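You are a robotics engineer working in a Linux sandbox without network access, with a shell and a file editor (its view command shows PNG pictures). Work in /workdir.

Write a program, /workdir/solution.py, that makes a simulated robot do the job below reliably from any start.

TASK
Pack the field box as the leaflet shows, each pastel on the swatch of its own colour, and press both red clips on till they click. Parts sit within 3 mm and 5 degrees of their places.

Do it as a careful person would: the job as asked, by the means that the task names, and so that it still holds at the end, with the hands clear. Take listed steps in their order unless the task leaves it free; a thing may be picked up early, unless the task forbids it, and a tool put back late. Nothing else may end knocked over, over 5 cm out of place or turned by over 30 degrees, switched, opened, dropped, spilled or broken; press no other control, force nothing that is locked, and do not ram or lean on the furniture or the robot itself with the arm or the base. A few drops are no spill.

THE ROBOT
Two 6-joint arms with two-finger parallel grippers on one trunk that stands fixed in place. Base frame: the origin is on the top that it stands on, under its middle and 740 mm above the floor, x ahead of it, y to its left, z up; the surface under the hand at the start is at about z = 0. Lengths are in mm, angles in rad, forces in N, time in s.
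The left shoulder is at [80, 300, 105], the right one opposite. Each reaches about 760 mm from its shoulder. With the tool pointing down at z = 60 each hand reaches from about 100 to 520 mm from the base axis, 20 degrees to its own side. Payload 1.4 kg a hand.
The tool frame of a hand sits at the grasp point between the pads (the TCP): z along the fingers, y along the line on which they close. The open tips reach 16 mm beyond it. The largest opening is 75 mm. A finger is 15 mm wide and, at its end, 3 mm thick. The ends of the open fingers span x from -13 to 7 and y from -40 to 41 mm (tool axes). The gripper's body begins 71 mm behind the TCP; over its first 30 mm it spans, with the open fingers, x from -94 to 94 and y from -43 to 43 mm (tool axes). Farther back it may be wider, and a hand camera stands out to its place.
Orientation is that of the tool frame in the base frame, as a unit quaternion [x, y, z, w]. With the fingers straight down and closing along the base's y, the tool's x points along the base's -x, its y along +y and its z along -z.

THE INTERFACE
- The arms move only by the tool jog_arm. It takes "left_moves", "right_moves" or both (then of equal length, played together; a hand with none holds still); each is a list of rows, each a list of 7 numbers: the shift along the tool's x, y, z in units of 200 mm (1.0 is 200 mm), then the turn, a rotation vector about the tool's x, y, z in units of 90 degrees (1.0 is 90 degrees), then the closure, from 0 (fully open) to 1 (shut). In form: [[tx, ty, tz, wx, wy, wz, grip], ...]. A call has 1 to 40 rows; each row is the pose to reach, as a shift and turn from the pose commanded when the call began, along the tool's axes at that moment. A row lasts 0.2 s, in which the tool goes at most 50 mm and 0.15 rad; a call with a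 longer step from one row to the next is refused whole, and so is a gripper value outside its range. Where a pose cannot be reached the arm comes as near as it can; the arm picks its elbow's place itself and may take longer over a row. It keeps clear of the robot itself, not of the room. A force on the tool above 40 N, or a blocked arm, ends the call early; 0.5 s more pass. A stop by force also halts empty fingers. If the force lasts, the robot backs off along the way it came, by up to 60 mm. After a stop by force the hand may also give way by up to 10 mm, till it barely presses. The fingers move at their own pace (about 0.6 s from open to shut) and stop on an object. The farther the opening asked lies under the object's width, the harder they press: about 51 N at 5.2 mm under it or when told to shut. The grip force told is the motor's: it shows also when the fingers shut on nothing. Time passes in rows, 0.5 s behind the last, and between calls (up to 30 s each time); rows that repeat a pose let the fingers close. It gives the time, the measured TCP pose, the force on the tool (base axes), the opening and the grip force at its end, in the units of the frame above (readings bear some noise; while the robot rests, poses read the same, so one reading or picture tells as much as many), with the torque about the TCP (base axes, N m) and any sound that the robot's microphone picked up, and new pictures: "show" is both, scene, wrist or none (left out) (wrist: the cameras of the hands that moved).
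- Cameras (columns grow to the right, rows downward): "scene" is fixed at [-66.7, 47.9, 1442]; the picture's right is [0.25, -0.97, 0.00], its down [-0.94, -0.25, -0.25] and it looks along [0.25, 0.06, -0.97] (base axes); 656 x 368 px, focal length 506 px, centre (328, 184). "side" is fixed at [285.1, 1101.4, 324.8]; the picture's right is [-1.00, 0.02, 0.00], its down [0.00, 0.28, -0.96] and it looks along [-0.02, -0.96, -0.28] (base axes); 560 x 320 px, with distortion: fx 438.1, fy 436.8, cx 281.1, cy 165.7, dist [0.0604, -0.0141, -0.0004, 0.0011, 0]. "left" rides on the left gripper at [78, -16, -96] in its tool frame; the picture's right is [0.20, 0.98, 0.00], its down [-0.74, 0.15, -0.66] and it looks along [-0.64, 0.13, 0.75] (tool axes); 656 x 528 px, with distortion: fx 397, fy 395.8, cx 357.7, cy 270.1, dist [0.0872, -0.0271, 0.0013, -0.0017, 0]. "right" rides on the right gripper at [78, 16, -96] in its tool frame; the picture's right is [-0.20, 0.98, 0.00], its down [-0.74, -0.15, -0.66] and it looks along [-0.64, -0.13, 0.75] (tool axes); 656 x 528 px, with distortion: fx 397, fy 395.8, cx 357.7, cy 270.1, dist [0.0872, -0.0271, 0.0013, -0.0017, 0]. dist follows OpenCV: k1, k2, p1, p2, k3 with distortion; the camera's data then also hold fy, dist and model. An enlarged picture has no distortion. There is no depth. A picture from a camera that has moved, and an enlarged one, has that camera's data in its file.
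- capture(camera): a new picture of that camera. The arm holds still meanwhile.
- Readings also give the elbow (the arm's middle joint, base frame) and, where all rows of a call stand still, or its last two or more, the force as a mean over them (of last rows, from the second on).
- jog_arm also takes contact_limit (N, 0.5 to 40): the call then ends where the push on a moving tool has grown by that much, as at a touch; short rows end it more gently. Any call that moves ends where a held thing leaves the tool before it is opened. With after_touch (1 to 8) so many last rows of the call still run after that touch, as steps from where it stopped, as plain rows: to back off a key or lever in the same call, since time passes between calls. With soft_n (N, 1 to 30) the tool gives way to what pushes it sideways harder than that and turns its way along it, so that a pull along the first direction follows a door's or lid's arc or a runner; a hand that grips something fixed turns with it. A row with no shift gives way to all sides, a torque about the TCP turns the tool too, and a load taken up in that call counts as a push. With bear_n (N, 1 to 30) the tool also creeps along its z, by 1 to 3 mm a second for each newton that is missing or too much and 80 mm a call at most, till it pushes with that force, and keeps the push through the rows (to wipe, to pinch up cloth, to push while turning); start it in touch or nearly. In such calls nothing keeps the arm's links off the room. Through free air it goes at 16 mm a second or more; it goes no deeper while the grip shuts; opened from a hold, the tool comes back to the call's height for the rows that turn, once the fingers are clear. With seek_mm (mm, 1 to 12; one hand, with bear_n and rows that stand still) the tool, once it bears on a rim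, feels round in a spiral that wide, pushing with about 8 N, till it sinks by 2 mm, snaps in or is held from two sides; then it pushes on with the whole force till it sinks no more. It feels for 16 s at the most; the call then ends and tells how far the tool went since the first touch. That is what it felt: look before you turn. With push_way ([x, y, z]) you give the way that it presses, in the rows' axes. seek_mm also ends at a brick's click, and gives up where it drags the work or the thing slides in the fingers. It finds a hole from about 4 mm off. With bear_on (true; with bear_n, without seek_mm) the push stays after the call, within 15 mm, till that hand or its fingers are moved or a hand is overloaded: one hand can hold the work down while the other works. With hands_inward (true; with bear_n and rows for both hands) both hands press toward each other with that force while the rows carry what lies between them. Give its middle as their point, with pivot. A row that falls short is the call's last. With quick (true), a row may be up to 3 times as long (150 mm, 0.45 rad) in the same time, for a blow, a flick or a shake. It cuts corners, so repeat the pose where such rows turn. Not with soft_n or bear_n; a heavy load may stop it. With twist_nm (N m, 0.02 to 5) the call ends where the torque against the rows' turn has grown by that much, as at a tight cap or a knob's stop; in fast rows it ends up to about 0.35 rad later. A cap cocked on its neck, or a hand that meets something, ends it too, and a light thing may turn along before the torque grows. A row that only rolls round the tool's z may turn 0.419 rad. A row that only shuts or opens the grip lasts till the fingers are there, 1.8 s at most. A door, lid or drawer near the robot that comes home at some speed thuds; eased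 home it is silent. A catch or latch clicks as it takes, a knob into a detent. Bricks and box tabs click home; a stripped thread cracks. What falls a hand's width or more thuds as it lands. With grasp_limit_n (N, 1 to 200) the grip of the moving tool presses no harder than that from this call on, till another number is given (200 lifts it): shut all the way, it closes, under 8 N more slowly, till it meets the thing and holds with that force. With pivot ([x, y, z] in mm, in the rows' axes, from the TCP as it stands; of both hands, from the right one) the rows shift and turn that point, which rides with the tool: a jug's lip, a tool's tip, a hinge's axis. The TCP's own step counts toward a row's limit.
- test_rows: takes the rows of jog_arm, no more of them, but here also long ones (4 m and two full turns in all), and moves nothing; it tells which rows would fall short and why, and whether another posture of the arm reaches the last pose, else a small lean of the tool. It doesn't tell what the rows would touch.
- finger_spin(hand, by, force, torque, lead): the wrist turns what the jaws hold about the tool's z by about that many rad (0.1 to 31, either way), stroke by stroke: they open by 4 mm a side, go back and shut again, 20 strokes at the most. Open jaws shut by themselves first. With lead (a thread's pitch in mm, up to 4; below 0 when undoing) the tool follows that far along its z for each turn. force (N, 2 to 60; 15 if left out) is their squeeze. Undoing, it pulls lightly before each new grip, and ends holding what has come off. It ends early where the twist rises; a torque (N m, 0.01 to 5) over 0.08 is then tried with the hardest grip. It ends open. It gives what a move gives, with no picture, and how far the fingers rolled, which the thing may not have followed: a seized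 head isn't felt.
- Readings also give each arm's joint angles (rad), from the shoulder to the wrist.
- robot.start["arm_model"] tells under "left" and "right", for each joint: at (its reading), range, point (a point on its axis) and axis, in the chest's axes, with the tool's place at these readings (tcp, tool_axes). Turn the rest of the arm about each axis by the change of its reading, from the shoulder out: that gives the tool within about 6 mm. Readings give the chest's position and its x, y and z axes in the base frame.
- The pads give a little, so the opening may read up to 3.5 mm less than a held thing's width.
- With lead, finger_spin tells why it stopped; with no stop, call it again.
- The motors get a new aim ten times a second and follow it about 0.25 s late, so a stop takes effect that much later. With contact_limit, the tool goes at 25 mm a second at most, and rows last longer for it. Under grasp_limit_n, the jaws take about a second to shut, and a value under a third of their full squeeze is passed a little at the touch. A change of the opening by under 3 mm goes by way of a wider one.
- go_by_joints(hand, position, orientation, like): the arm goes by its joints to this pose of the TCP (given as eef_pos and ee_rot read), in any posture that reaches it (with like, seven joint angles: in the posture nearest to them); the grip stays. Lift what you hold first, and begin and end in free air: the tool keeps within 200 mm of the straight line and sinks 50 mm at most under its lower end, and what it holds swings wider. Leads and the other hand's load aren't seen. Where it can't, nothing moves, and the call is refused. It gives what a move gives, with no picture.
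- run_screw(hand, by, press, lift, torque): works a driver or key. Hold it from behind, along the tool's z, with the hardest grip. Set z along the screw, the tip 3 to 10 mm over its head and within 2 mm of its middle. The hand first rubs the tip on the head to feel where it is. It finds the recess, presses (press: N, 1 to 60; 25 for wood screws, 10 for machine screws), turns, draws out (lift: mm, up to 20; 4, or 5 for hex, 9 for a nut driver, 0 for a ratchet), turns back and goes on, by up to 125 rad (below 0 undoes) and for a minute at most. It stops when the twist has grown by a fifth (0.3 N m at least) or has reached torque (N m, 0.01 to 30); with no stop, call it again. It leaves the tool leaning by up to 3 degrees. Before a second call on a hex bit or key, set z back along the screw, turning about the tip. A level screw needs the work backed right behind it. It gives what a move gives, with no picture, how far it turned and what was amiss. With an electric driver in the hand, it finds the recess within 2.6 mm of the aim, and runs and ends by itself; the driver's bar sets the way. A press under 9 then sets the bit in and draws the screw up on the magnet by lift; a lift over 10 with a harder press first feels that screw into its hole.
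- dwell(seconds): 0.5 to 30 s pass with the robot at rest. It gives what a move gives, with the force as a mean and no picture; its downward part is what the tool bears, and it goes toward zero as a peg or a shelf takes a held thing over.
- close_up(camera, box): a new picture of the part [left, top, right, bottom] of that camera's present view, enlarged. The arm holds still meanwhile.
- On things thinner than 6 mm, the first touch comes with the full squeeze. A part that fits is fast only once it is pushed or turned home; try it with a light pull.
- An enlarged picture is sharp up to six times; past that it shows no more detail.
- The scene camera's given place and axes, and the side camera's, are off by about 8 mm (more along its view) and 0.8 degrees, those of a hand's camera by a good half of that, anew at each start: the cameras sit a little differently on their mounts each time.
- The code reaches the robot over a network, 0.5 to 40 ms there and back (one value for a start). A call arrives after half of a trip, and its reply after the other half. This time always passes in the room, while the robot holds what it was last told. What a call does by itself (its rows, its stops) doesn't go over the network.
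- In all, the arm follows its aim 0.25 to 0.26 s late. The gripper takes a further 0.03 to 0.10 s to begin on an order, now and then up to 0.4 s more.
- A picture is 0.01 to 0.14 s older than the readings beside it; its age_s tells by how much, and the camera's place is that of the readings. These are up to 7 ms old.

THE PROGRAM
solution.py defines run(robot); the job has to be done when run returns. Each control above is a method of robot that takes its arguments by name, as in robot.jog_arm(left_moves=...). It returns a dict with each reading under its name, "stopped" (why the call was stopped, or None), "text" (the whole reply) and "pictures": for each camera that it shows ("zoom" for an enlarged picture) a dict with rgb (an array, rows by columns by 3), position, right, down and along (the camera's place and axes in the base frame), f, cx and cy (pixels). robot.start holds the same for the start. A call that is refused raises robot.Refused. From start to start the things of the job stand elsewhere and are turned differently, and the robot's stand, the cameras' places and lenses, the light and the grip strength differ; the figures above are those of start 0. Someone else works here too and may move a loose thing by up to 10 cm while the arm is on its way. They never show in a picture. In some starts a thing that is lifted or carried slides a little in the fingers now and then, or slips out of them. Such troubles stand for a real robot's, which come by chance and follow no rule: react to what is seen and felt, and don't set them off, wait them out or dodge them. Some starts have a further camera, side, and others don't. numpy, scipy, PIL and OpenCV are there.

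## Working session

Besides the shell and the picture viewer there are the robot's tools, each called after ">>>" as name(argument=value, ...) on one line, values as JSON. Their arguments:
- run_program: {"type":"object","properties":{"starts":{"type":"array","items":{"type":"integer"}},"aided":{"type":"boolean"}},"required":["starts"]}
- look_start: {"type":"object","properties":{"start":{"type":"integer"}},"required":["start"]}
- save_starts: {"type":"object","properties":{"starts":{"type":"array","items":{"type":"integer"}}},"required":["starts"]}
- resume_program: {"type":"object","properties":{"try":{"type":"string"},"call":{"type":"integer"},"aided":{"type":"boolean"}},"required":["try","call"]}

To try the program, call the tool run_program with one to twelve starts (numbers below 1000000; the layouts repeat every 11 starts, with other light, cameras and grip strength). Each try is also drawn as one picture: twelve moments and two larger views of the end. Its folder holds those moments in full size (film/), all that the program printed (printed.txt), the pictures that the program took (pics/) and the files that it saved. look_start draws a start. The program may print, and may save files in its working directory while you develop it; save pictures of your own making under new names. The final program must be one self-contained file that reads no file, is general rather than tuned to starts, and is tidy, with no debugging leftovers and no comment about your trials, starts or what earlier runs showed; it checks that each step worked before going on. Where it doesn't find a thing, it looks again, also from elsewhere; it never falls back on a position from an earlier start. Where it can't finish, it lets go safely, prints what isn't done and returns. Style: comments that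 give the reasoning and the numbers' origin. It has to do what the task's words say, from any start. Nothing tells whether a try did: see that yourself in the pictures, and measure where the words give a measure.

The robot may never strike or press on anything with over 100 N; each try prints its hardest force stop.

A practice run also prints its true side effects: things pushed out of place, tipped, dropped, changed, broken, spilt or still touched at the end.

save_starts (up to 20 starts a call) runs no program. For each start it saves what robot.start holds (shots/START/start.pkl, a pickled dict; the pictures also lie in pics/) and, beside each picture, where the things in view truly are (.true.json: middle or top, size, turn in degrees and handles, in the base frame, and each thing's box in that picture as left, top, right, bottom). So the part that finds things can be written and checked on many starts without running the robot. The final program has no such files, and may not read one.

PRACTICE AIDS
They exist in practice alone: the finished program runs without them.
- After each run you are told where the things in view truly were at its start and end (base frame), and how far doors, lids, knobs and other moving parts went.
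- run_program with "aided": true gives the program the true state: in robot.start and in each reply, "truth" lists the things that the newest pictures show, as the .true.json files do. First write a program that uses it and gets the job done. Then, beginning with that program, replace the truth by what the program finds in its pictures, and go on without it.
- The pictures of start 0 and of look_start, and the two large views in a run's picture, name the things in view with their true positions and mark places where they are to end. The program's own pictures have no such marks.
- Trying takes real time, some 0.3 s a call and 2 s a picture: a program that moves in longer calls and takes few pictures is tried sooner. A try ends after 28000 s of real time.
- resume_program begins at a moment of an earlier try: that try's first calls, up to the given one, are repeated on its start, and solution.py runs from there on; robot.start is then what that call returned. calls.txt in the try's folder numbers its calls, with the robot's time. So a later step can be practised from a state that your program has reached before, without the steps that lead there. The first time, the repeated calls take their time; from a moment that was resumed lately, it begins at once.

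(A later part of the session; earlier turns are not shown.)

>>> run_program(starts=[117,118,119,120,121,122,167,124,125,126,127,128])

```text
start 117: the program ran to its end; ended at 1098 s after 400 calls; force stops 0; side effects: none; picture: runs/039_start117/film.png
truly, at the start (base frame, mm): field box middle [297.0, 200.0, 28.0], turned -90.0 degrees; chunky pastel middle [291.0, -2.0, 17.0], turned -23.0 degrees; chunky pastel middle [477.0, 9.0, 17.0], turned -90.0 degrees; chunky pastel middle [495.0, 98.0, 17.0], turned 145.0 degrees; chunky pastel middle [110.0, 73.0, 9.0], turned -106.0 degrees; chunky pastel middle [572.0, -89.0, 9.0], turned 114.0 degrees; chunky pastel middle [401.0, -53.0, 17.0], turned 67.0 degrees; chunky pastel middle [318.0, -74.0, 17.0], turned -35.0 degrees; chunky pastel middle [484.0, 159.0, 17.0], turned -156.0 degrees; chunky pastel middle [244.0, -135.0, 17.0], turned -46.0 degrees; chunky pastel middle [95.0, -6.0, 9.0], turned -22.0 degrees; chunky pastel middle [488.0, -161.0, 17.0], turned -92.0 degrees; chunky pastel middle [118.0, 168.0, 9.0], turned -63.0 degrees; foam-lined cover middle [168.0, 454.0, 19.0], turned 14.0 degrees; foam-lined cover middle [355.0, 450.0, 22.0], turned 0.0 degrees; foam-lined cover middle [463.0, 450.0, 22.0], turned 0.0 degrees
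truly, at the end (base frame, mm): field box middle [297.0, 200.0, 28.0], turned -90.0 degrees; chunky pastel middle [347.0, 291.0, 29.0], turned 90.0 degrees; chunky pastel middle [314.0, 291.0, 29.0], turned -91.0 degrees; chunky pastel middle [279.0, 293.0, 29.0], turned -90.0 degrees; chunky pastel middle [248.0, 291.0, 29.0], turned -91.0 degrees; chunky pastel middle [346.0, 200.0, 29.0], turned -91.0 degrees; chunky pastel middle [314.0, 200.0, 29.0], turned 90.0 degrees; chunky pastel middle [281.0, 199.0, 29.0], turned -91.0 degrees; chunky pastel middle [247.0, 201.0, 29.0], turned 90.0 degrees; chunky pastel middle [347.0, 109.0, 29.0], turned -90.0 degrees; chunky pastel middle [314.0, 107.0, 29.0], turned 90.0 degrees; chunky pastel middle [282.0, 108.0, 29.0], turned 90.0 degrees; chunky pastel middle [247.0, 108.0, 29.0], turned -91.0 degrees; foam-lined cover middle [297.0, 291.0, 51.0], turned 90.0 degrees; foam-lined cover middle [297.0, 201.0, 51.0], turned 90.0 degrees; foam-lined cover middle [298.0, 109.0, 51.0], turned -90.0 degrees
All is packed, and both clips have clicked.

start 118: the program ran to its end; ended at 1239 s after 447 calls; force stops 0; side effects: none; picture: runs/039_start118/film.png
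truly, at the start (base frame, mm): field box middle [297.0, 200.0, 28.0], turned -90.0 degrees; chunky pastel middle [413.0, -194.0, 17.0], turned 87.0 degrees; chunky pastel middle [595.0, -106.0, 9.0], turned -109.0 degrees; chunky pastel middle [219.0, -25.0, 17.0], turned -166.0 degrees; chunky pastel middle [471.0, -92.0, 17.0], turned 148.0 degrees; chunky pastel middle [166.0, -121.0, 9.0], turned 15.0 degrees; chunky pastel middle [366.0, -3.0, 17.0], turned -58.0 degrees; chunky pastel middle [459.0, -6.0, 17.0], turned -7.0 degrees; chunky pastel middle [35.0, -149.0, 9.0], turned 170.0 degrees; chunky pastel middle [464.0, -148.0, 17.0], turned -22.0 degrees; chunky pastel middle [302.0, -93.0, 17.0], turned -5.0 degrees; chunky pastel middle [140.0, 216.0, 9.0], turned -38.0 degrees; chunky pastel middle [74.0, 75.0, 9.0], turned 168.0 degrees; foam-lined cover middle [228.0, 585.0, 22.0], turned 159.0 degrees; foam-lined cover middle [355.0, 450.0, 22.0], turned 0.0 degrees; foam-lined cover middle [463.0, 450.0, 22.0], turned 0.0 degrees
truly, at the end (base frame, mm): field box middle [297.0, 200.0, 28.0], turned -90.0 degrees; chunky pastel middle [347.0, 292.0, 29.0], turned 89.0 degrees; chunky pastel middle [314.0, 291.0, 29.0], turned -91.0 degrees; chunky pastel middle [248.0, 291.0, 29.0], turned 89.0 degrees; chunky pastel middle [346.0, 199.0, 29.0], turned 90.0 degrees; chunky pastel middle [314.0, 200.0, 29.0], turned -90.0 degrees; chunky pastel middle [281.0, 200.0, 29.0], turned -90.0 degrees; chunky pastel middle [247.0, 199.0, 29.0], turned 90.0 degrees; chunky pastel middle [347.0, 107.0, 29.0], turned 90.0 degrees; chunky pastel middle [314.0, 108.0, 29.0], turned -91.0 degrees; chunky pastel middle [280.0, 107.0, 29.0], turned -91.0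 degrees; chunky pastel middle [247.0, 109.0, 29.0], turned 90.0 degrees; foam-lined cover middle [297.0, 201.0, 51.0], turned -90.0 degrees; foam-lined cover middle [296.0, 292.0, 51.0], turned 89.0 degrees; foam-lined cover middle [296.0, 108.0, 51.0], turned -90.0 degrees; divider middle [296.0, 154.0, 32.0], turned -90.0 degrees
All is packed, and both clips have clicked.

start 119: the program ran to its end; ended at 1398 s after 544 calls; force stops 0; side effects: none; picture: runs/039_start119/film.png
truly, at the start (base frame, mm): field box middle [297.0, 200.0, 28.0], turned -90.0 degrees; chunky pastel middle [393.0, -10.0, 17.0], turned 156.0 degrees; chunky pastel middle [485.0, 157.0, 17.0], turned -164.0 degrees; chunky pastel middle [145.0, 190.0, 9.0], turned -58.0 degrees; chunky pastel middle [126.0, -85.0, 9.0], turned 172.0 degrees; chunky pastel middle [521.0, -156.0, 14.0], turned 166.0 degrees; chunky pastel middle [450.0, -38.0, 17.0], turned 92.0 degrees; chunky pastel middle [307.0, -35.0, 17.0], turned 9.0 degrees; chunky pastel middle [563.0, -89.0, 9.0], turned -37.0 degrees; chunky pastel middle [105.0, 73.0, 9.0], turned 75.0 degrees; chunky pastel middle [450.0, -198.0, 17.0], turned -113.0 degrees; chunky pastel middle [479.0, 59.0, 17.0], turned -58.0 degrees; chunky pastel middle [166.0, -28.0, 9.0], turned 144.0 degrees; foam-lined cover middle [189.0, 494.0, 21.0], turned -56.0 degrees; foam-lined cover middle [355.0, 450.0, 22.0], turned 0.0 degrees; foam-lined cover middle [463.0, 450.0, 22.0], turned 0.0 degrees
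truly, at the end (base frame, mm): field box middle [297.0, 200.0, 28.0], turned -90.0 degrees; chunky pastel middle [347.0, 291.0, 29.0], turned 89.0 degrees; chunky pastel middle [313.0, 293.0, 29.0], turned 89.0 degrees; chunky pastel middle [280.0, 293.0, 29.0], turned -90.0 degrees; chunky pastel middle [248.0, 292.0, 29.0], turned 89.0 degrees; chunky pastel middle [347.0, 199.0, 29.0], turned 89.0 degrees; chunky pastel middle [280.0, 200.0, 29.0], turned 89.0 degrees; chunky pastel middle [248.0, 199.0, 29.0], turned -91.0 degrees; chunky pastel middle [346.0, 107.0, 29.0], turned 90.0 degrees; chunky pastel middle [314.0, 108.0, 29.0], turned -91.0 degrees; chunky pastel middle [282.0, 107.0, 29.0], turned -90.0 degrees; chunky pastel middle [247.0, 107.0, 29.0], turned 89.0 degrees; foam-lined cover middle [298.0, 293.0, 51.0], turned 90.0 degrees; foam-lined cover middle [298.0, 108.0, 51.0], turned -91.0 degrees; foam-lined cover middle [296.0, 200.0, 51.0], turned 90.0 degrees; divider middle [296.0, 246.0, 32.0], turned -90.0 degrees
Setback: the cover 3 has caught on the box
Setback: the left arm was stopped: stopped in row 12 (left hand): the held thing left the tool; the commanded pose is now the measured one
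Setback: the fingers missed the clip 1
Setback: the fingers missed the clip 1
Setback: the fingers missed the clip 1
Setback: the fingers missed the clip 1
Setback: the fingers missed the clip 1
Setback: the fingers missed the clip 1
Setback: the fingers missed the clip 1
Not packed: clip 1

start 120: the program ran to its end; ended at 1219 s after 437 calls; force stops 0; side effects: none; picture: runs/039_start120/film.png
truly, at the start (base frame, mm): field box middle [297.0, 200.0, 28.0], turned -90.0 degrees; chunky pastel middle [494.0, 220.0, 17.0], turned -172.0 degrees; chunky pastel middle [454.0, -55.0, 17.0], turned -43.0 degrees; chunky pastel middle [485.0, 151.0, 17.0], turned -133.0 degrees; chunky pastel middle [477.0, 57.0, 17.0], turned -131.0 degrees; chunky pastel middle [227.0, -7.0, 17.0], turned 85.0 degrees; chunky pastel middle [381.0, -88.0, 17.0], turned 41.0 degrees; chunky pastel middle [467.0, -168.0, 17.0], turned -170.0 degrees; chunky pastel middle [108.0, 2.0, 9.0], turned 85.0 degrees; chunky pastel middle [136.0, 102.0, 9.0], turned 64.0 degrees; chunky pastel middle [346.0, -29.0, 17.0], turned 13.0 degrees; chunky pastel middle [138.0, -64.0, 9.0], turned 23.0 degrees; chunky pastel middle [177.0, -126.0, 13.0], turned -139.0 degrees; foam-lined cover middle [172.0, 488.0, 20.0], turned 90.0 degrees; foam-lined cover middle [355.0, 450.0, 22.0], turned 0.0 degrees; foam-lined cover middle [463.0, 450.0, 22.0], turned 0.0 degrees
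truly, at the end (base frame, mm): field box middle [318.0, 179.0, 28.0], turned -90.0 degrees; chunky pastel middle [368.0, 271.0, 29.0], turned 90.0 degrees; chunky pastel middle [334.0, 270.0, 29.0], turned -91.0 degrees; chunky pastel middle [302.0, 270.0, 29.0], turned -90.0 degrees; chunky pastel middle [269.0, 270.0, 29.0], turned -90.0 degrees; chunky pastel middle [368.0, 178.0, 29.0], turned 90.0 degrees; chunky pastel middle [269.0, 178.0, 29.0], turned 89.0 degrees; chunky pastel middle [367.0, 85.0, 29.0], turned 90.0 degrees; chunky pastel middle [301.0, 85.0, 29.0], turned 90.0 degrees; chunky pastel middle [269.0, 87.0, 29.0], turned 89.0 degrees; foam-lined cover middle [318.0, 178.0, 51.0], turned -90.0 degrees; foam-lined cover middle [318.0, 271.0, 51.0], turned 90.0 degrees; foam-lined cover middle [318.0, 86.0, 51.0], turned -90.0 degrees; divider middle [318.0, 132.0, 32.0], turned -90.0 degrees; divider middle [317.0, 224.0, 32.0], turned 90.0 degrees; spring clip middle [318.0, 225.0, 49.0], turned 90.0 degrees
Setback: the box was moved meanwhile
All is packed, and both clips have clicked.

start 121: the program ran to its end; ended at 1153 s after 424 calls; force stops 0; side effects: none; picture: runs/039_start121/film.png
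truly, at the start (base frame, mm): field box middle [297.0, 200.0, 28.0], turned -90.0 degrees; chunky pastel middle [101.0, 142.0, 9.0], turned -115.0 degrees; chunky pastel middle [529.0, -118.0, 13.0], turned -141.0 degrees; chunky pastel middle [68.0, -122.0, 9.0], turned -10.0 degrees; chunky pastel middle [438.0, -190.0, 17.0], turned 169.0 degrees; chunky pastel middle [343.0, 14.0, 17.0], turned 66.0 degrees; chunky pastel middle [348.0, -70.0, 17.0], turned 179.0 degrees; chunky pastel middle [462.0, -120.0, 17.0], turned -45.0 degrees; chunky pastel middle [260.0, -95.0, 17.0], turned 122.0 degrees; chunky pastel middle [454.0, -13.0, 17.0], turned -41.0 degrees; chunky pastel middle [133.0, 61.0, 9.0], turned 129.0 degrees; chunky pastel middle [491.0, 101.0, 17.0], turned -64.0 degrees; chunky pastel middle [153.0, -61.0, 9.0], turned -86.0 degrees; foam-lined cover middle [183.0, 495.0, 21.0], turned -44.0 degrees; foam-lined cover middle [355.0, 450.0, 22.0], turned 0.0 degrees; foam-lined cover middle [463.0, 450.0, 22.0], turned 0.0 degrees
truly, at the end (base frame, mm): field box middle [297.0, 200.0, 28.0], turned -90.0 degrees; chunky pastel middle [346.0, 291.0, 29.0], turned -91.0 degrees; chunky pastel middle [314.0, 291.0, 29.0], turned -91.0 degrees; chunky pastel middle [280.0, 291.0, 29.0], turned -91.0 degrees; chunky pastel middle [346.0, 199.0, 29.0], turned 90.0 degrees; chunky pastel middle [314.0, 199.0, 29.0], turned 89.0 degrees; chunky pastel middle [281.0, 199.0, 29.0], turned -91.0 degrees; chunky pastel middle [247.0, 199.0, 29.0], turned 90.0 degrees; chunky pastel middle [347.0, 107.0, 29.0], turned -91.0 degrees; chunky pastel middle [313.0, 107.0, 29.0], turned 90.0 degrees; chunky pastel middle [280.0, 109.0, 29.0], turned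 -90.0 degrees; chunky pastel middle [247.0, 107.0, 29.0], turned -90.0 degrees; foam-lined cover middle [297.0, 292.0, 51.0], turned 90.0 degrees; foam-lined cover middle [297.0, 199.0, 51.0], turned 90.0 degrees; foam-lined cover middle [296.0, 108.0, 51.0], turned -90.0 degrees; divider middle [297.0, 154.0, 32.0], turned -90.0 degrees
All is packed, and both clips have clicked.

start 122: the program ran to its end; ended at 1135 s after 426 calls; force stops 0; side effects: none; picture: runs/039_start122/film.png
truly, at the start (base frame, mm): field box middle [297.0, 200.0, 28.0], turned -90.0 degrees; chunky pastel middle [116.0, 53.0, 9.0], turned 161.0 degrees; chunky pastel middle [655.0, -69.0, 9.0], turned -120.0 degrees; chunky pastel middle [313.0, -8.0, 17.0], turned -93.0 degrees; chunky pastel middle [494.0, 24.0, 17.0], turned 133.0 degrees; chunky pastel middle [475.0, 120.0, 17.0], turned 69.0 degrees; chunky pastel middle [369.0, 22.0, 17.0], turned -6.0 degrees; chunky pastel middle [168.0, -40.0, 9.0], turned -97.0 degrees; chunky pastel middle [177.0, 167.0, 9.0], turned 105.0 degrees; chunky pastel middle [266.0, -1.0, 17.0], turned 64.0 degrees; chunky pastel middle [239.0, -77.0, 17.0], turned -81.0 degrees; chunky pastel middle [576.0, -61.0, 9.0], turned -17.0 degrees; chunky pastel middle [194.0, -145.0, 16.0], turned -146.0 degrees; foam-lined cover middle [177.0, 455.0, 20.0], turned -131.0 degrees; foam-lined cover middle [355.0, 450.0, 22.0], turned 0.0 degrees; foam-lined cover middle [463.0, 450.0, 22.0], turned 0.0 degrees
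truly, at the end (base frame, mm): field box middle [297.0, 200.0, 28.0], turned -90.0 degrees; chunky pastel middle [347.0, 291.0, 29.0], turned 90.0 degrees; chunky pastel middle [314.0, 292.0, 29.0], turned 90.0 degrees; chunky pastel middle [280.0, 292.0, 29.0], turned 89.0 degrees; chunky pastel middle [247.0, 291.0, 29.0], turned 90.0 degrees; chunky pastel middle [347.0, 200.0, 29.0], turned -90.0 degrees; chunky pastel middle [313.0, 199.0, 29.0], turned -90.0 degrees; chunky pastel middle [280.0, 199.0, 29.0], turned -90.0 degrees; chunky pastel middle [247.0, 199.0, 29.0], turned 89.0 degrees; chunky pastel middle [347.0, 108.0, 29.0], turned 89.0 degrees; chunky pastel middle [313.0, 107.0, 29.0], turned -91.0 degrees; chunky pastel middle [280.0, 108.0, 29.0], turned 90.0 degrees; chunky pastel middle [248.0, 107.0, 29.0], turned -90.0 degrees; foam-lined cover middle [296.0, 201.0, 51.0], turned -90.0 degrees; foam-lined cover middle [296.0, 292.0, 51.0], turned 90.0 degrees; foam-lined cover middle [297.0, 107.0, 51.0], turned -90.0 degrees
Setback: the black pastel is not where it was
Setback: the fingers missed the brown pastel
All is packed, and both clips have clicked.

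start 167: the program ran to its end; ended at 1514 s after 542 calls; force stops 0; side effects: none; picture: runs/039_start167/film.png
truly, at the start (base frame, mm): field box middle [239.0, 104.0, 33.0], turned 176.0 degrees; chunky pastel middle [400.0, 111.0, 17.0], turned -94.0 degrees; chunky pastel middle [457.0, -8.0, 17.0], turned -90.0 degrees; chunky pastel middle [553.0, -50.0, 9.0], turned -180.0 degrees; chunky pastel middle [179.0, -132.0, 9.0], turned 79.0 degrees; chunky pastel middle [491.0, 199.0, 17.0], turned -57.0 degrees; chunky pastel middle [330.0, -9.0, 17.0], turned 80.0 degrees; chunky pastel middle [500.0, 36.0, 17.0], turned 105.0 degrees; chunky pastel middle [488.0, -176.0, 17.0], turned 143.0 degrees; chunky pastel middle [256.0, -13.0, 17.0], turned 48.0 degrees; chunky pastel middle [377.0, -72.0, 17.0], turned -169.0 degrees; chunky pastel middle [288.0, -95.0, 17.0], turned -67.0 degrees; chunky pastel middle [473.0, -102.0, 17.0], turned -150.0 degrees; foam-lined cover middle [332.0, 281.0, 22.0], turned 90.0 degrees; foam-lined cover middle [355.0, 450.0, 22.0], turned 0.0 degrees; foam-lined cover middle [463.0, 450.0, 22.0], turned 0.0 degrees
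truly, at the end (base frame, mm): field box middle [237.0, 99.0, 27.0], turned 172.0 degrees; chunky pastel middle [321.0, 38.0, 28.0], turned -8.0 degrees; chunky pastel middle [325.0, 71.0, 28.0], turned 173.0 degrees; chunky pastel middle [329.0, 103.0, 28.0], turned -8.0 degrees; chunky pastel middle [335.0, 136.0, 28.0], turned 172.0 degrees; chunky pastel middle [231.0, 49.0, 27.0], turned -8.0 degrees; chunky pastel middle [233.0, 82.0, 27.0], turned 172.0 degrees; chunky pastel middle [239.0, 114.0, 27.0], turned -7.0 degrees; chunky pastel middle [243.0, 147.0, 27.0], turned 173.0 degrees; chunky pastel middle [138.0, 61.0, 26.0], turned 172.0 degrees; chunky pastel middle [144.0, 95.0, 26.0], turned 173.0 degrees; chunky pastel middle [148.0, 127.0, 26.0], turned 173.0 degrees; chunky pastel middle [153.0, 160.0, 26.0], turned 173.0 degrees; foam-lined cover middle [144.0, 111.0, 48.0], turned -8.0 degrees; foam-lined cover middle [237.0, 99.0, 50.0], turned -8.0 degrees; foam-lined cover middle [326.0, 86.0, 51.0], turned -8.0 degrees
Setback: the left arm was stopped: stopped in row 18 (left hand): the held thing left the tool; the commanded pose is now the measured one
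Setback: the left arm was stopped: stopped in row 8 (left hand): the held thing left the tool; the commanded pose is now the measured one
Setback: the right arm was stopped: stopped in row 8 (right hand): the held thing left the tool; the commanded pose is now the measured one
All is packed, and both clips have clicked.

start 124: the program ran to its end; ended at 1111 s after 406 calls; force stops 0; side effects: none; picture: runs/039_start124/film.png
truly, at the start (base frame, mm): field box middle [297.0, 200.0, 28.0], turned -90.0 degrees; chunky pastel middle [350.0, -90.0, 17.0], turned 35.0 degrees; chunky pastel middle [177.0, 10.0, 8.0], turned 88.0 degrees; chunky pastel middle [93.0, 147.0, 9.0], turned -78.0 degrees; chunky pastel middle [435.0, -156.0, 17.0], turned -3.0 degrees; chunky pastel middle [348.0, 19.0, 17.0], turned 150.0 degrees; chunky pastel middle [442.0, -100.0, 17.0], turned -100.0 degrees; chunky pastel middle [481.0, 84.0, 17.0], turned -148.0 degrees; chunky pastel middle [319.0, -142.0, 17.0], turned 1.0 degrees; chunky pastel middle [510.0, -28.0, 17.0], turned -96.0 degrees; chunky pastel middle [148.0, 163.0, 9.0], turned 77.0 degrees; chunky pastel middle [451.0, -8.0, 17.0], turned 94.0 degrees; chunky pastel middle [183.0, -86.0, 14.0], turned -154.0 degrees; foam-lined cover middle [176.0, 476.0, 20.0], turned 13.0 degrees; foam-lined cover middle [355.0, 450.0, 22.0], turned 0.0 degrees; foam-lined cover middle [463.0, 450.0, 22.0], turned 0.0 degrees
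truly, at the end (base frame, mm): field box middle [297.0, 200.0, 28.0], turned -90.0 degrees; chunky pastel middle [347.0, 291.0, 29.0], turned 90.0 degrees; chunky pastel middle [314.0, 291.0, 28.0], turned 90.0 degrees; chunky pastel middle [281.0, 293.0, 29.0], turned -89.0 degrees; chunky pastel middle [248.0, 291.0, 29.0], turned -91.0 degrees; chunky pastel middle [280.0, 199.0, 29.0], turned 92.0 degrees; chunky pastel middle [247.0, 199.0, 29.0], turned -90.0 degrees; chunky pastel middle [347.0, 107.0, 29.0], turned -91.0 degrees; chunky pastel middle [280.0, 107.0, 29.0], turned 91.0 degrees; chunky pastel middle [248.0, 107.0, 29.0], turned -90.0 degrees; foam-lined cover middle [297.0, 107.0, 51.0], turned -90.0 degrees; foam-lined cover middle [297.0, 291.0, 51.0], turned 90.0 degrees; foam-lined cover middle [297.0, 199.0, 51.0], turned 90.0 degrees; divider middle [296.0, 245.0, 32.0], turned -90.0 degrees; divider middle [296.0, 153.0, 32.0], turned 90.0 degrees; spring clip middle [297.0, 246.0, 49.0], turned 90.0 degrees
All is packed, and both clips have clicked.

start 125: the program ran to its end; ended at 1149 s after 417 calls; force stops 0; side effects: none; picture: runs/039_start125/film.png
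truly, at the start (base frame, mm): field box middle [297.0, 200.0, 28.0], turned -90.0 degrees; chunky pastel middle [240.0, -107.0, 17.0], turned -164.0 degrees; chunky pastel middle [409.0, 252.0, 17.0], turned -92.0 degrees; chunky pastel middle [114.0, 131.0, 9.0], turned -18.0 degrees; chunky pastel middle [150.0, -80.0, 9.0], turned -65.0 degrees; chunky pastel middle [332.0, -85.0, 17.0], turned -157.0 degrees; chunky pastel middle [603.0, -93.0, 9.0], turned 68.0 degrees; chunky pastel middle [457.0, -1.0, 17.0], turned -25.0 degrees; chunky pastel middle [69.0, -139.0, 9.0], turned -128.0 degrees; chunky pastel middle [248.0, 24.0, 17.0], turned -159.0 degrees; chunky pastel middle [87.0, 51.0, 9.0], turned 150.0 degrees; chunky pastel middle [491.0, 257.0, 17.0], turned 154.0 degrees; chunky pastel middle [450.0, -220.0, 13.0], turned -135.0 degrees; foam-lined cover middle [247.0, 450.0, 22.0], turned 0.0 degrees; foam-lined cover middle [355.0, 450.0, 22.0], turned 0.0 degrees; foam-lined cover middle [463.0, 450.0, 22.0], turned 0.0 degrees
truly, at the end (base frame, mm): field box middle [297.0, 200.0, 28.0], turned -90.0 degrees; chunky pastel middle [347.0, 291.0, 29.0], turned 90.0 degrees; chunky pastel middle [281.0, 292.0, 29.0], turned 89.0 degrees; chunky pastel middle [248.0, 291.0, 29.0], turned -90.0 degrees; chunky pastel middle [347.0, 199.0, 29.0], turned -90.0 degrees; chunky pastel middle [314.0, 200.0, 29.0], turned -90.0 degrees; chunky pastel middle [281.0, 199.0, 29.0], turned -90.0 degrees; chunky pastel middle [347.0, 107.0, 29.0], turned -91.0 degrees; chunky pastel middle [313.0, 107.0, 29.0], turned 90.0 degrees; chunky pastel middle [281.0, 107.0, 29.0], turned 90.0 degrees; chunky pastel middle [249.0, 108.0, 29.0], turned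 -90.0 degrees; foam-lined cover middle [297.0, 291.0, 51.0], turned 89.0 degrees; foam-lined cover middle [296.0, 200.0, 51.0], turned 90.0 degrees; foam-lined cover middle [297.0, 107.0, 51.0], turned -90.0 degrees; divider middle [298.0, 246.0, 32.0], turned -90.0 degrees; divider middle [297.0, 154.0, 32.0], turned 90.0 degrees
All is packed, and both clips have clicked.

start 126: the program ran to its end; ended at 1100 s after 403 calls; force stops 0; side effects: none; picture: runs/039_start126/film.png
truly, at the start (base frame, mm): field box middle [297.0, 200.0, 28.0], turned -90.0 degrees; chunky pastel middle [43.0, 119.0, 9.0], turned 89.0 degrees; chunky pastel middle [457.0, -8.0, 17.0], turned -90.0 degrees; chunky pastel middle [342.0, -90.0, 17.0], turned -48.0 degrees; chunky pastel middle [90.0, -114.0, 9.0], turned 127.0 degrees; chunky pastel middle [605.0, -55.0, 9.0], turned 9.0 degrees; chunky pastel middle [280.0, -31.0, 17.0], turned -51.0 degrees; chunky pastel middle [201.0, -13.0, 17.0], turned -24.0 degrees; chunky pastel middle [445.0, -178.0, 17.0], turned 52.0 degrees; chunky pastel middle [529.0, -101.0, 13.0], turned 176.0 degrees; chunky pastel middle [488.0, 72.0, 17.0], turned 76.0 degrees; chunky pastel middle [468.0, 148.0, 17.0], turned 96.0 degrees; chunky pastel middle [110.0, 154.0, 9.0], turned 129.0 degrees; foam-lined cover middle [162.0, 469.0, 20.0], turned -61.0 degrees; foam-lined cover middle [355.0, 450.0, 22.0], turned 0.0 degrees; foam-lined cover middle [463.0, 450.0, 22.0], turned 0.0 degrees
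truly, at the end (base frame, mm): field box middle [297.0, 200.0, 28.0], turned -90.0 degrees; chunky pastel middle [346.0, 291.0, 29.0], turned -89.0 degrees; chunky pastel middle [314.0, 292.0, 29.0], turned -90.0 degrees; chunky pastel middle [281.0, 291.0, 29.0], turned -90.0 degrees; chunky pastel middle [247.0, 292.0, 29.0], turned 90.0 degrees; chunky pastel middle [345.0, 201.0, 29.0], turned 90.0 degrees; chunky pastel middle [314.0, 199.0, 29.0], turned -91.0 degrees; chunky pastel middle [281.0, 200.0, 29.0], turned -90.0 degrees; chunky pastel middle [248.0, 199.0, 29.0], turned -91.0 degrees; chunky pastel middle [347.0, 107.0, 29.0], turned 89.0 degrees; chunky pastel middle [314.0, 108.0, 29.0], turned -91.0 degrees; chunky pastel middle [280.0, 107.0, 29.0], turned -90.0 degrees; chunky pastel middle [248.0, 109.0, 29.0], turned 90.0 degrees; foam-lined cover middle [296.0, 108.0, 51.0], turned -90.0 degrees; foam-lined cover middle [296.0, 199.0, 51.0], turned 90.0 degrees; foam-lined cover middle [296.0, 291.0, 51.0], turned 90.0 degrees
All is packed, and both clips have clicked.

start 127: the program ran to its end; ended at 1177 s after 414 calls; force stops 0; side effects: none; picture: runs/039_start127/film.png
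truly, at the start (base frame, mm): field box middle [297.0, 200.0, 28.0], turned -90.0 degrees; chunky pastel middle [383.0, 10.0, 17.0], turned -139.0 degrees; chunky pastel middle [494.0, -4.0, 17.0], turned -84.0 degrees; chunky pastel middle [620.0, -113.0, 9.0], turned -81.0 degrees; chunky pastel middle [452.0, -198.0, 17.0], turned -108.0 degrees; chunky pastel middle [281.0, -14.0, 17.0], turned -109.0 degrees; chunky pastel middle [375.0, -100.0, 17.0], turned 78.0 degrees; chunky pastel middle [281.0, -114.0, 17.0], turned 54.0 degrees; chunky pastel middle [157.0, 106.0, 9.0], turned -122.0 degrees; chunky pastel middle [478.0, 77.0, 17.0], turned -133.0 degrees; chunky pastel middle [126.0, 2.0, 9.0], turned 27.0 degrees; chunky pastel middle [110.0, -128.0, 9.0], turned -143.0 degrees; chunky pastel middle [221.0, -9.0, 17.0], turned 26.0 degrees; foam-lined cover middle [190.0, 473.0, 21.0], turned -78.0 degrees; foam-lined cover middle [355.0, 450.0, 22.0], turned 0.0 degrees; foam-lined cover middle [463.0, 450.0, 22.0], turned 0.0 degrees
truly, at the end (base frame, mm): field box middle [297.0, 200.0, 28.0], turned -90.0 degrees; chunky pastel middle [315.0, 291.0, 29.0], turned -90.0 degrees; chunky pastel middle [281.0, 291.0, 29.0], turned -91.0 degrees; chunky pastel middle [247.0, 291.0, 29.0], turned 90.0 degrees; chunky pastel middle [346.0, 199.0, 29.0], turned -90.0 degrees; chunky pastel middle [314.0, 199.0, 29.0], turned 89.0 degrees; chunky pastel middle [281.0, 200.0, 29.0], turned 89.0 degrees; chunky pastel middle [247.0, 199.0, 29.0], turned -91.0 degrees; chunky pastel middle [347.0, 107.0, 29.0], turned -91.0 degrees; chunky pastel middle [314.0, 108.0, 29.0], turned -90.0 degrees; chunky pastel middle [281.0, 107.0, 29.0], turned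 90.0 degrees; chunky pastel middle [249.0, 107.0, 29.0], turned 90.0 degrees; foam-lined cover middle [298.0, 200.0, 51.0], turned 90.0 degrees; foam-lined cover middle [297.0, 292.0, 51.0], turned 90.0 degrees; foam-lined cover middle [297.0, 108.0, 51.0], turned -91.0 degrees; divider middle [297.0, 246.0, 32.0], turned -90.0 degrees
Setback: the green pastel is not where it was
All is packed, and both clips have clicked.

start 128: the program ran to its end; ended at 1090 s after 399 calls; force stops 0; side effects: none; picture: runs/039_start128/film.png
truly, at the start (base frame, mm): field box middle [297.0, 200.0, 28.0], turned -90.0 degrees; chunky pastel middle [291.0, -2.0, 17.0], turned -23.0 degrees; chunky pastel middle [477.0, 9.0, 17.0], turned -90.0 degrees; chunky pastel middle [495.0, 98.0, 17.0], turned 145.0 degrees; chunky pastel middle [110.0, 73.0, 9.0], turned -106.0 degrees; chunky pastel middle [572.0, -89.0, 9.0], turned 114.0 degrees; chunky pastel middle [401.0, -53.0, 17.0], turned 67.0 degrees; chunky pastel middle [318.0, -74.0, 17.0], turned -35.0 degrees; chunky pastel middle [484.0, 159.0, 17.0], turned -156.0 degrees; chunky pastel middle [244.0, -135.0, 17.0], turned -46.0 degrees; chunky pastel middle [95.0, -6.0, 9.0], turned -22.0 degrees; chunky pastel middle [488.0, -161.0, 17.0], turned -92.0 degrees; chunky pastel middle [118.0, 168.0, 9.0], turned -63.0 degrees; foam-lined cover middle [168.0, 454.0, 19.0], turned 14.0 degrees; foam-lined cover middle [355.0, 450.0, 22.0], turned 0.0 degrees; foam-lined cover middle [463.0, 450.0, 22.0], turned 0.0 degrees
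truly, at the end (base frame, mm): field box middle [297.0, 200.0, 28.0], turned -90.0 degrees; chunky pastel middle [347.0, 291.0, 29.0], turned -90.0 degrees; chunky pastel middle [314.0, 291.0, 29.0], turned 89.0 degrees; chunky pastel middle [280.0, 291.0, 29.0], turned 90.0 degrees; chunky pastel middle [247.0, 293.0, 29.0], turned 89.0 degrees; chunky pastel middle [346.0, 199.0, 29.0], turned 89.0 degrees; chunky pastel middle [312.0, 199.0, 29.0], turned 90.0 degrees; chunky pastel middle [280.0, 199.0, 29.0], turned -92.0 degrees; chunky pastel middle [248.0, 201.0, 29.0], turned 90.0 degrees; chunky pastel middle [347.0, 107.0, 29.0], turned -90.0 degrees; chunky pastel middle [312.0, 107.0, 29.0], turned -91.0 degrees; chunky pastel middle [281.0, 109.0, 29.0], turned 90.0 degrees; chunky pastel middle [247.0, 109.0, 29.0], turned -90.0 degrees; foam-lined cover middle [297.0, 291.0, 51.0], turned 90.0 degrees; foam-lined cover middle [297.0, 199.0, 51.0], turned 90.0 degrees; foam-lined cover middle [297.0, 108.0, 51.0], turned -90.0 degrees
All is packed, and both clips have clicked.
```

View /workdir/runs/039_start119/film.png

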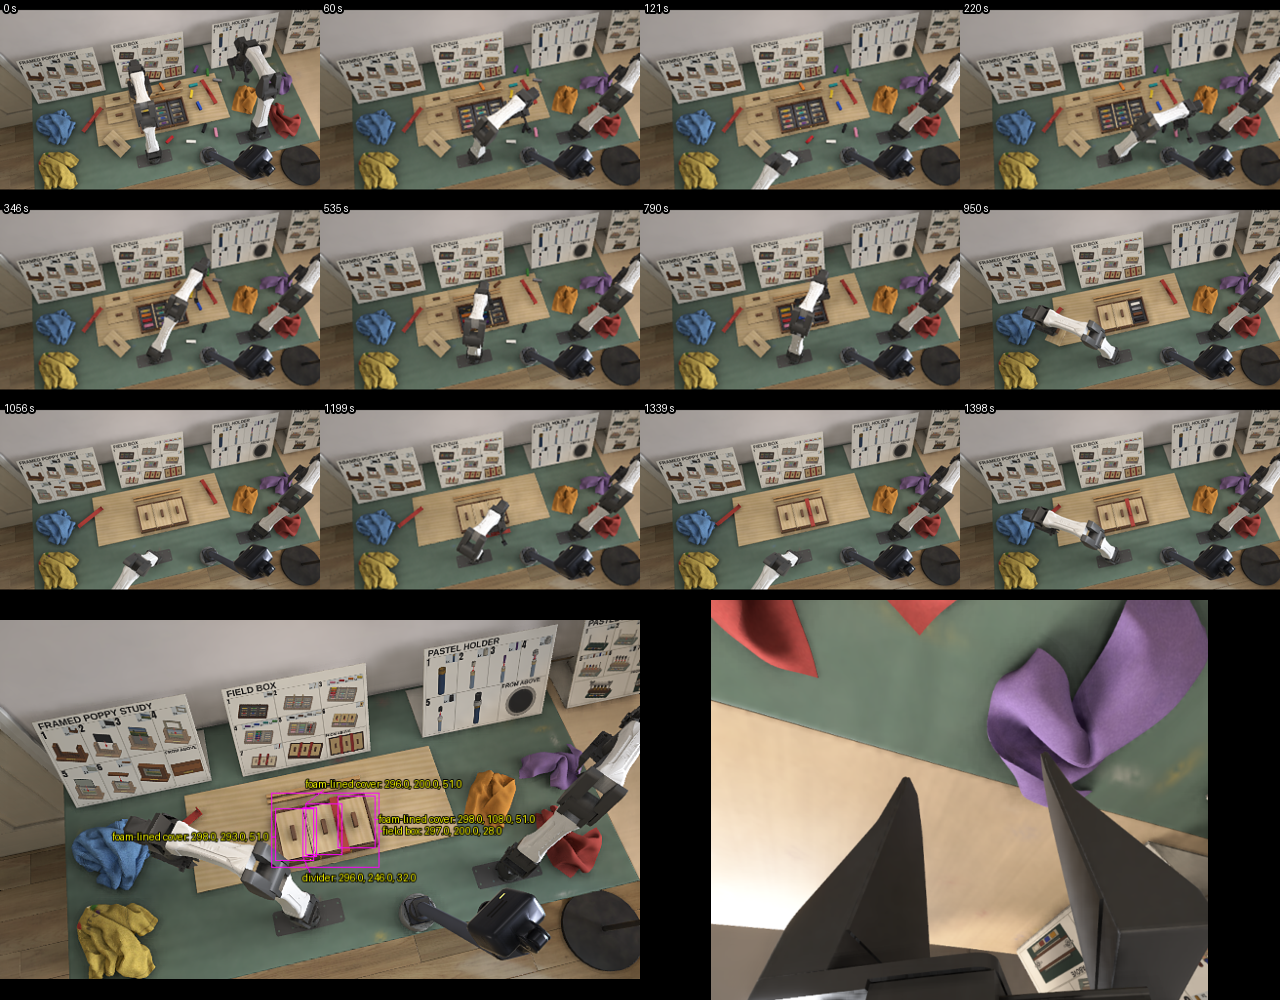

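```bash
cd /workdir/runs/039_start119 && ls . film && ls pics | tail -130 | tr '\n' ' ' | cut -c1-3000; head -3 calls.txt; wc -l calls.txt
```

```text
.:
calls.txt
film
film.png
pics
printed.txt
solution.py

film:
00_0s.png
01_60s.png
02_121s.png
03_220s.png
04_346s.png
05_535s.png
06_790s.png
07_950s.png
08_1056s.png
09_1199s.png
10_1339s.png
11_1398s.png
424_left.json 424_left.png 434_scene.json 434_scene.png 435_scene.json 435_scene.png 436_zoom.json 436_zoom.png 437_zoom.json 437_zoom.png 438_zoom.json 438_zoom.png 439_zoom.json 439_zoom.png 442_left.json 442_left.png 443_left.json 443_left.png 453_scene.json 453_scene.png 454_scene.json 454_scene.png 455_zoom.json 455_zoom.png 456_zoom.json 456_zoom.png 457_zoom.json 457_zoom.png 458_zoom.json 458_zoom.png 461_left.json 461_left.png 462_left.json 462_left.png 472_scene.json 472_scene.png 473_scene.json 473_scene.png 474_zoom.json 474_zoom.png 475_zoom.json 475_zoom.png 476_zoom.json 476_zoom.png 477_zoom.json 477_zoom.png 479_right.json 479_right.png 480_right.json 480_right.png 485_right.json 485_right.png 494_left.json 494_left.png 495_left.json 495_left.png 501_left.json 501_left.png 502_left.json 502_left.png 503_left.json 503_left.png 504_left.json 504_left.png 514_left.json 514_left.png 517_left.json 517_left.png 518_left.json 518_left.png 519_left.json 519_left.png 529_scene.json 529_scene.png 530_zoom.json 530_zoom.png 531_zoom.json 531_zoom.png 532_zoom.json 532_zoom.png 533_zoom.json 533_zoom.png 536_left.json 536_left.png 537_left.json 537_left.png 547_scene.json 547_scene.png 548_scene.json 548_scene.png 549_zoom.json 549_zoom.png 550_zoom.json 550_zoom.png 551_zoom.json 551_zoom.png 552_zoom.json 552_zoom.png 555_left.json 555_left.png 556_left.json 556_left.png 567_scene.json 567_scene.png 568_scene.json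 568_scene.png 569_zoom.json 569_zoom.png 570_zoom.json 570_zoom.png 571_zoom.json 571_zoom.png 572_zoom.json 572_zoom.png 575_left.json 575_left.png 576_left.json 576_left.png 586_scene.json 586_scene.png 587_scene.json 587_scene.png 588_zoom.json 588_zoom.png 589_zoom.json 589_zoom.png 590_zoom.json 590_zoom.png 591_zoom.json 591_zoom.png 
1 0.9 s go_by_joints
2 1.6 s go_by_joints
3 7.5 s jog_arm
544 calls.txt
```

```bash
cd /workdir/runs/039_start119 && ls pics/*.png | tail -125 | head -62 | xargs -n1 basename | tr '\n' ' '; python3 - <<'EOF'
import cv2,numpy as np,glob,os
F=sorted(glob.glob('pics/*_left.png'),key=lambda f:int(os.path.basename(f).split('_')[0]))
F=[f for f in F if 385<int(os.path.basename(f).split('_')[0])<465]
ims=[]
for f in F:
    i=cv2.resize(cv2.imread(f)[:440],None,fx=.6,fy=.6); cv2.putText(i,os.path.basename(f),(5,20),0,.6,(255,255,255),2); ims.append(i)
while len(ims)%5: ims.append(ims[0]*0)
cv2.imwrite('/workdir/v/r.png',np.vstack([np.hstack(ims[k:k+5]) for k in range(0,len(ims),5)]))
EOF
```

```text
291_right.png 292_right.png 293_right.png 299_right.png 310_left.png 311_left.png 315_left.png 317_left.png 318_left.png 319_left.png 323_left.png 326_scene.png 327_zoom.png 328_zoom.png 329_zoom.png 330_zoom.png 333_left.png 334_left.png 339_left.png 340_left.png 341_left.png 342_left.png 344_left.png 348_left.png 350_left.png 351_left.png 356_left.png 357_left.png 358_left.png 359_left.png 360_left.png 364_left.png 368_left.png 369_left.png 374_left.png 375_left.png 376_left.png 377_left.png 378_left.png 382_scene.png 383_zoom.png 384_zoom.png 386_left.png 387_left.png 388_left.png 389_left.png 393_left.png 396_scene.png 397_zoom.png 398_zoom.png 399_zoom.png 400_zoom.png 403_left.png 404_left.png 416_scene.png 417_zoom.png 418_zoom.png 419_zoom.png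 420_zoom.png 423_left.png 424_left.png 434_scene.png 
```

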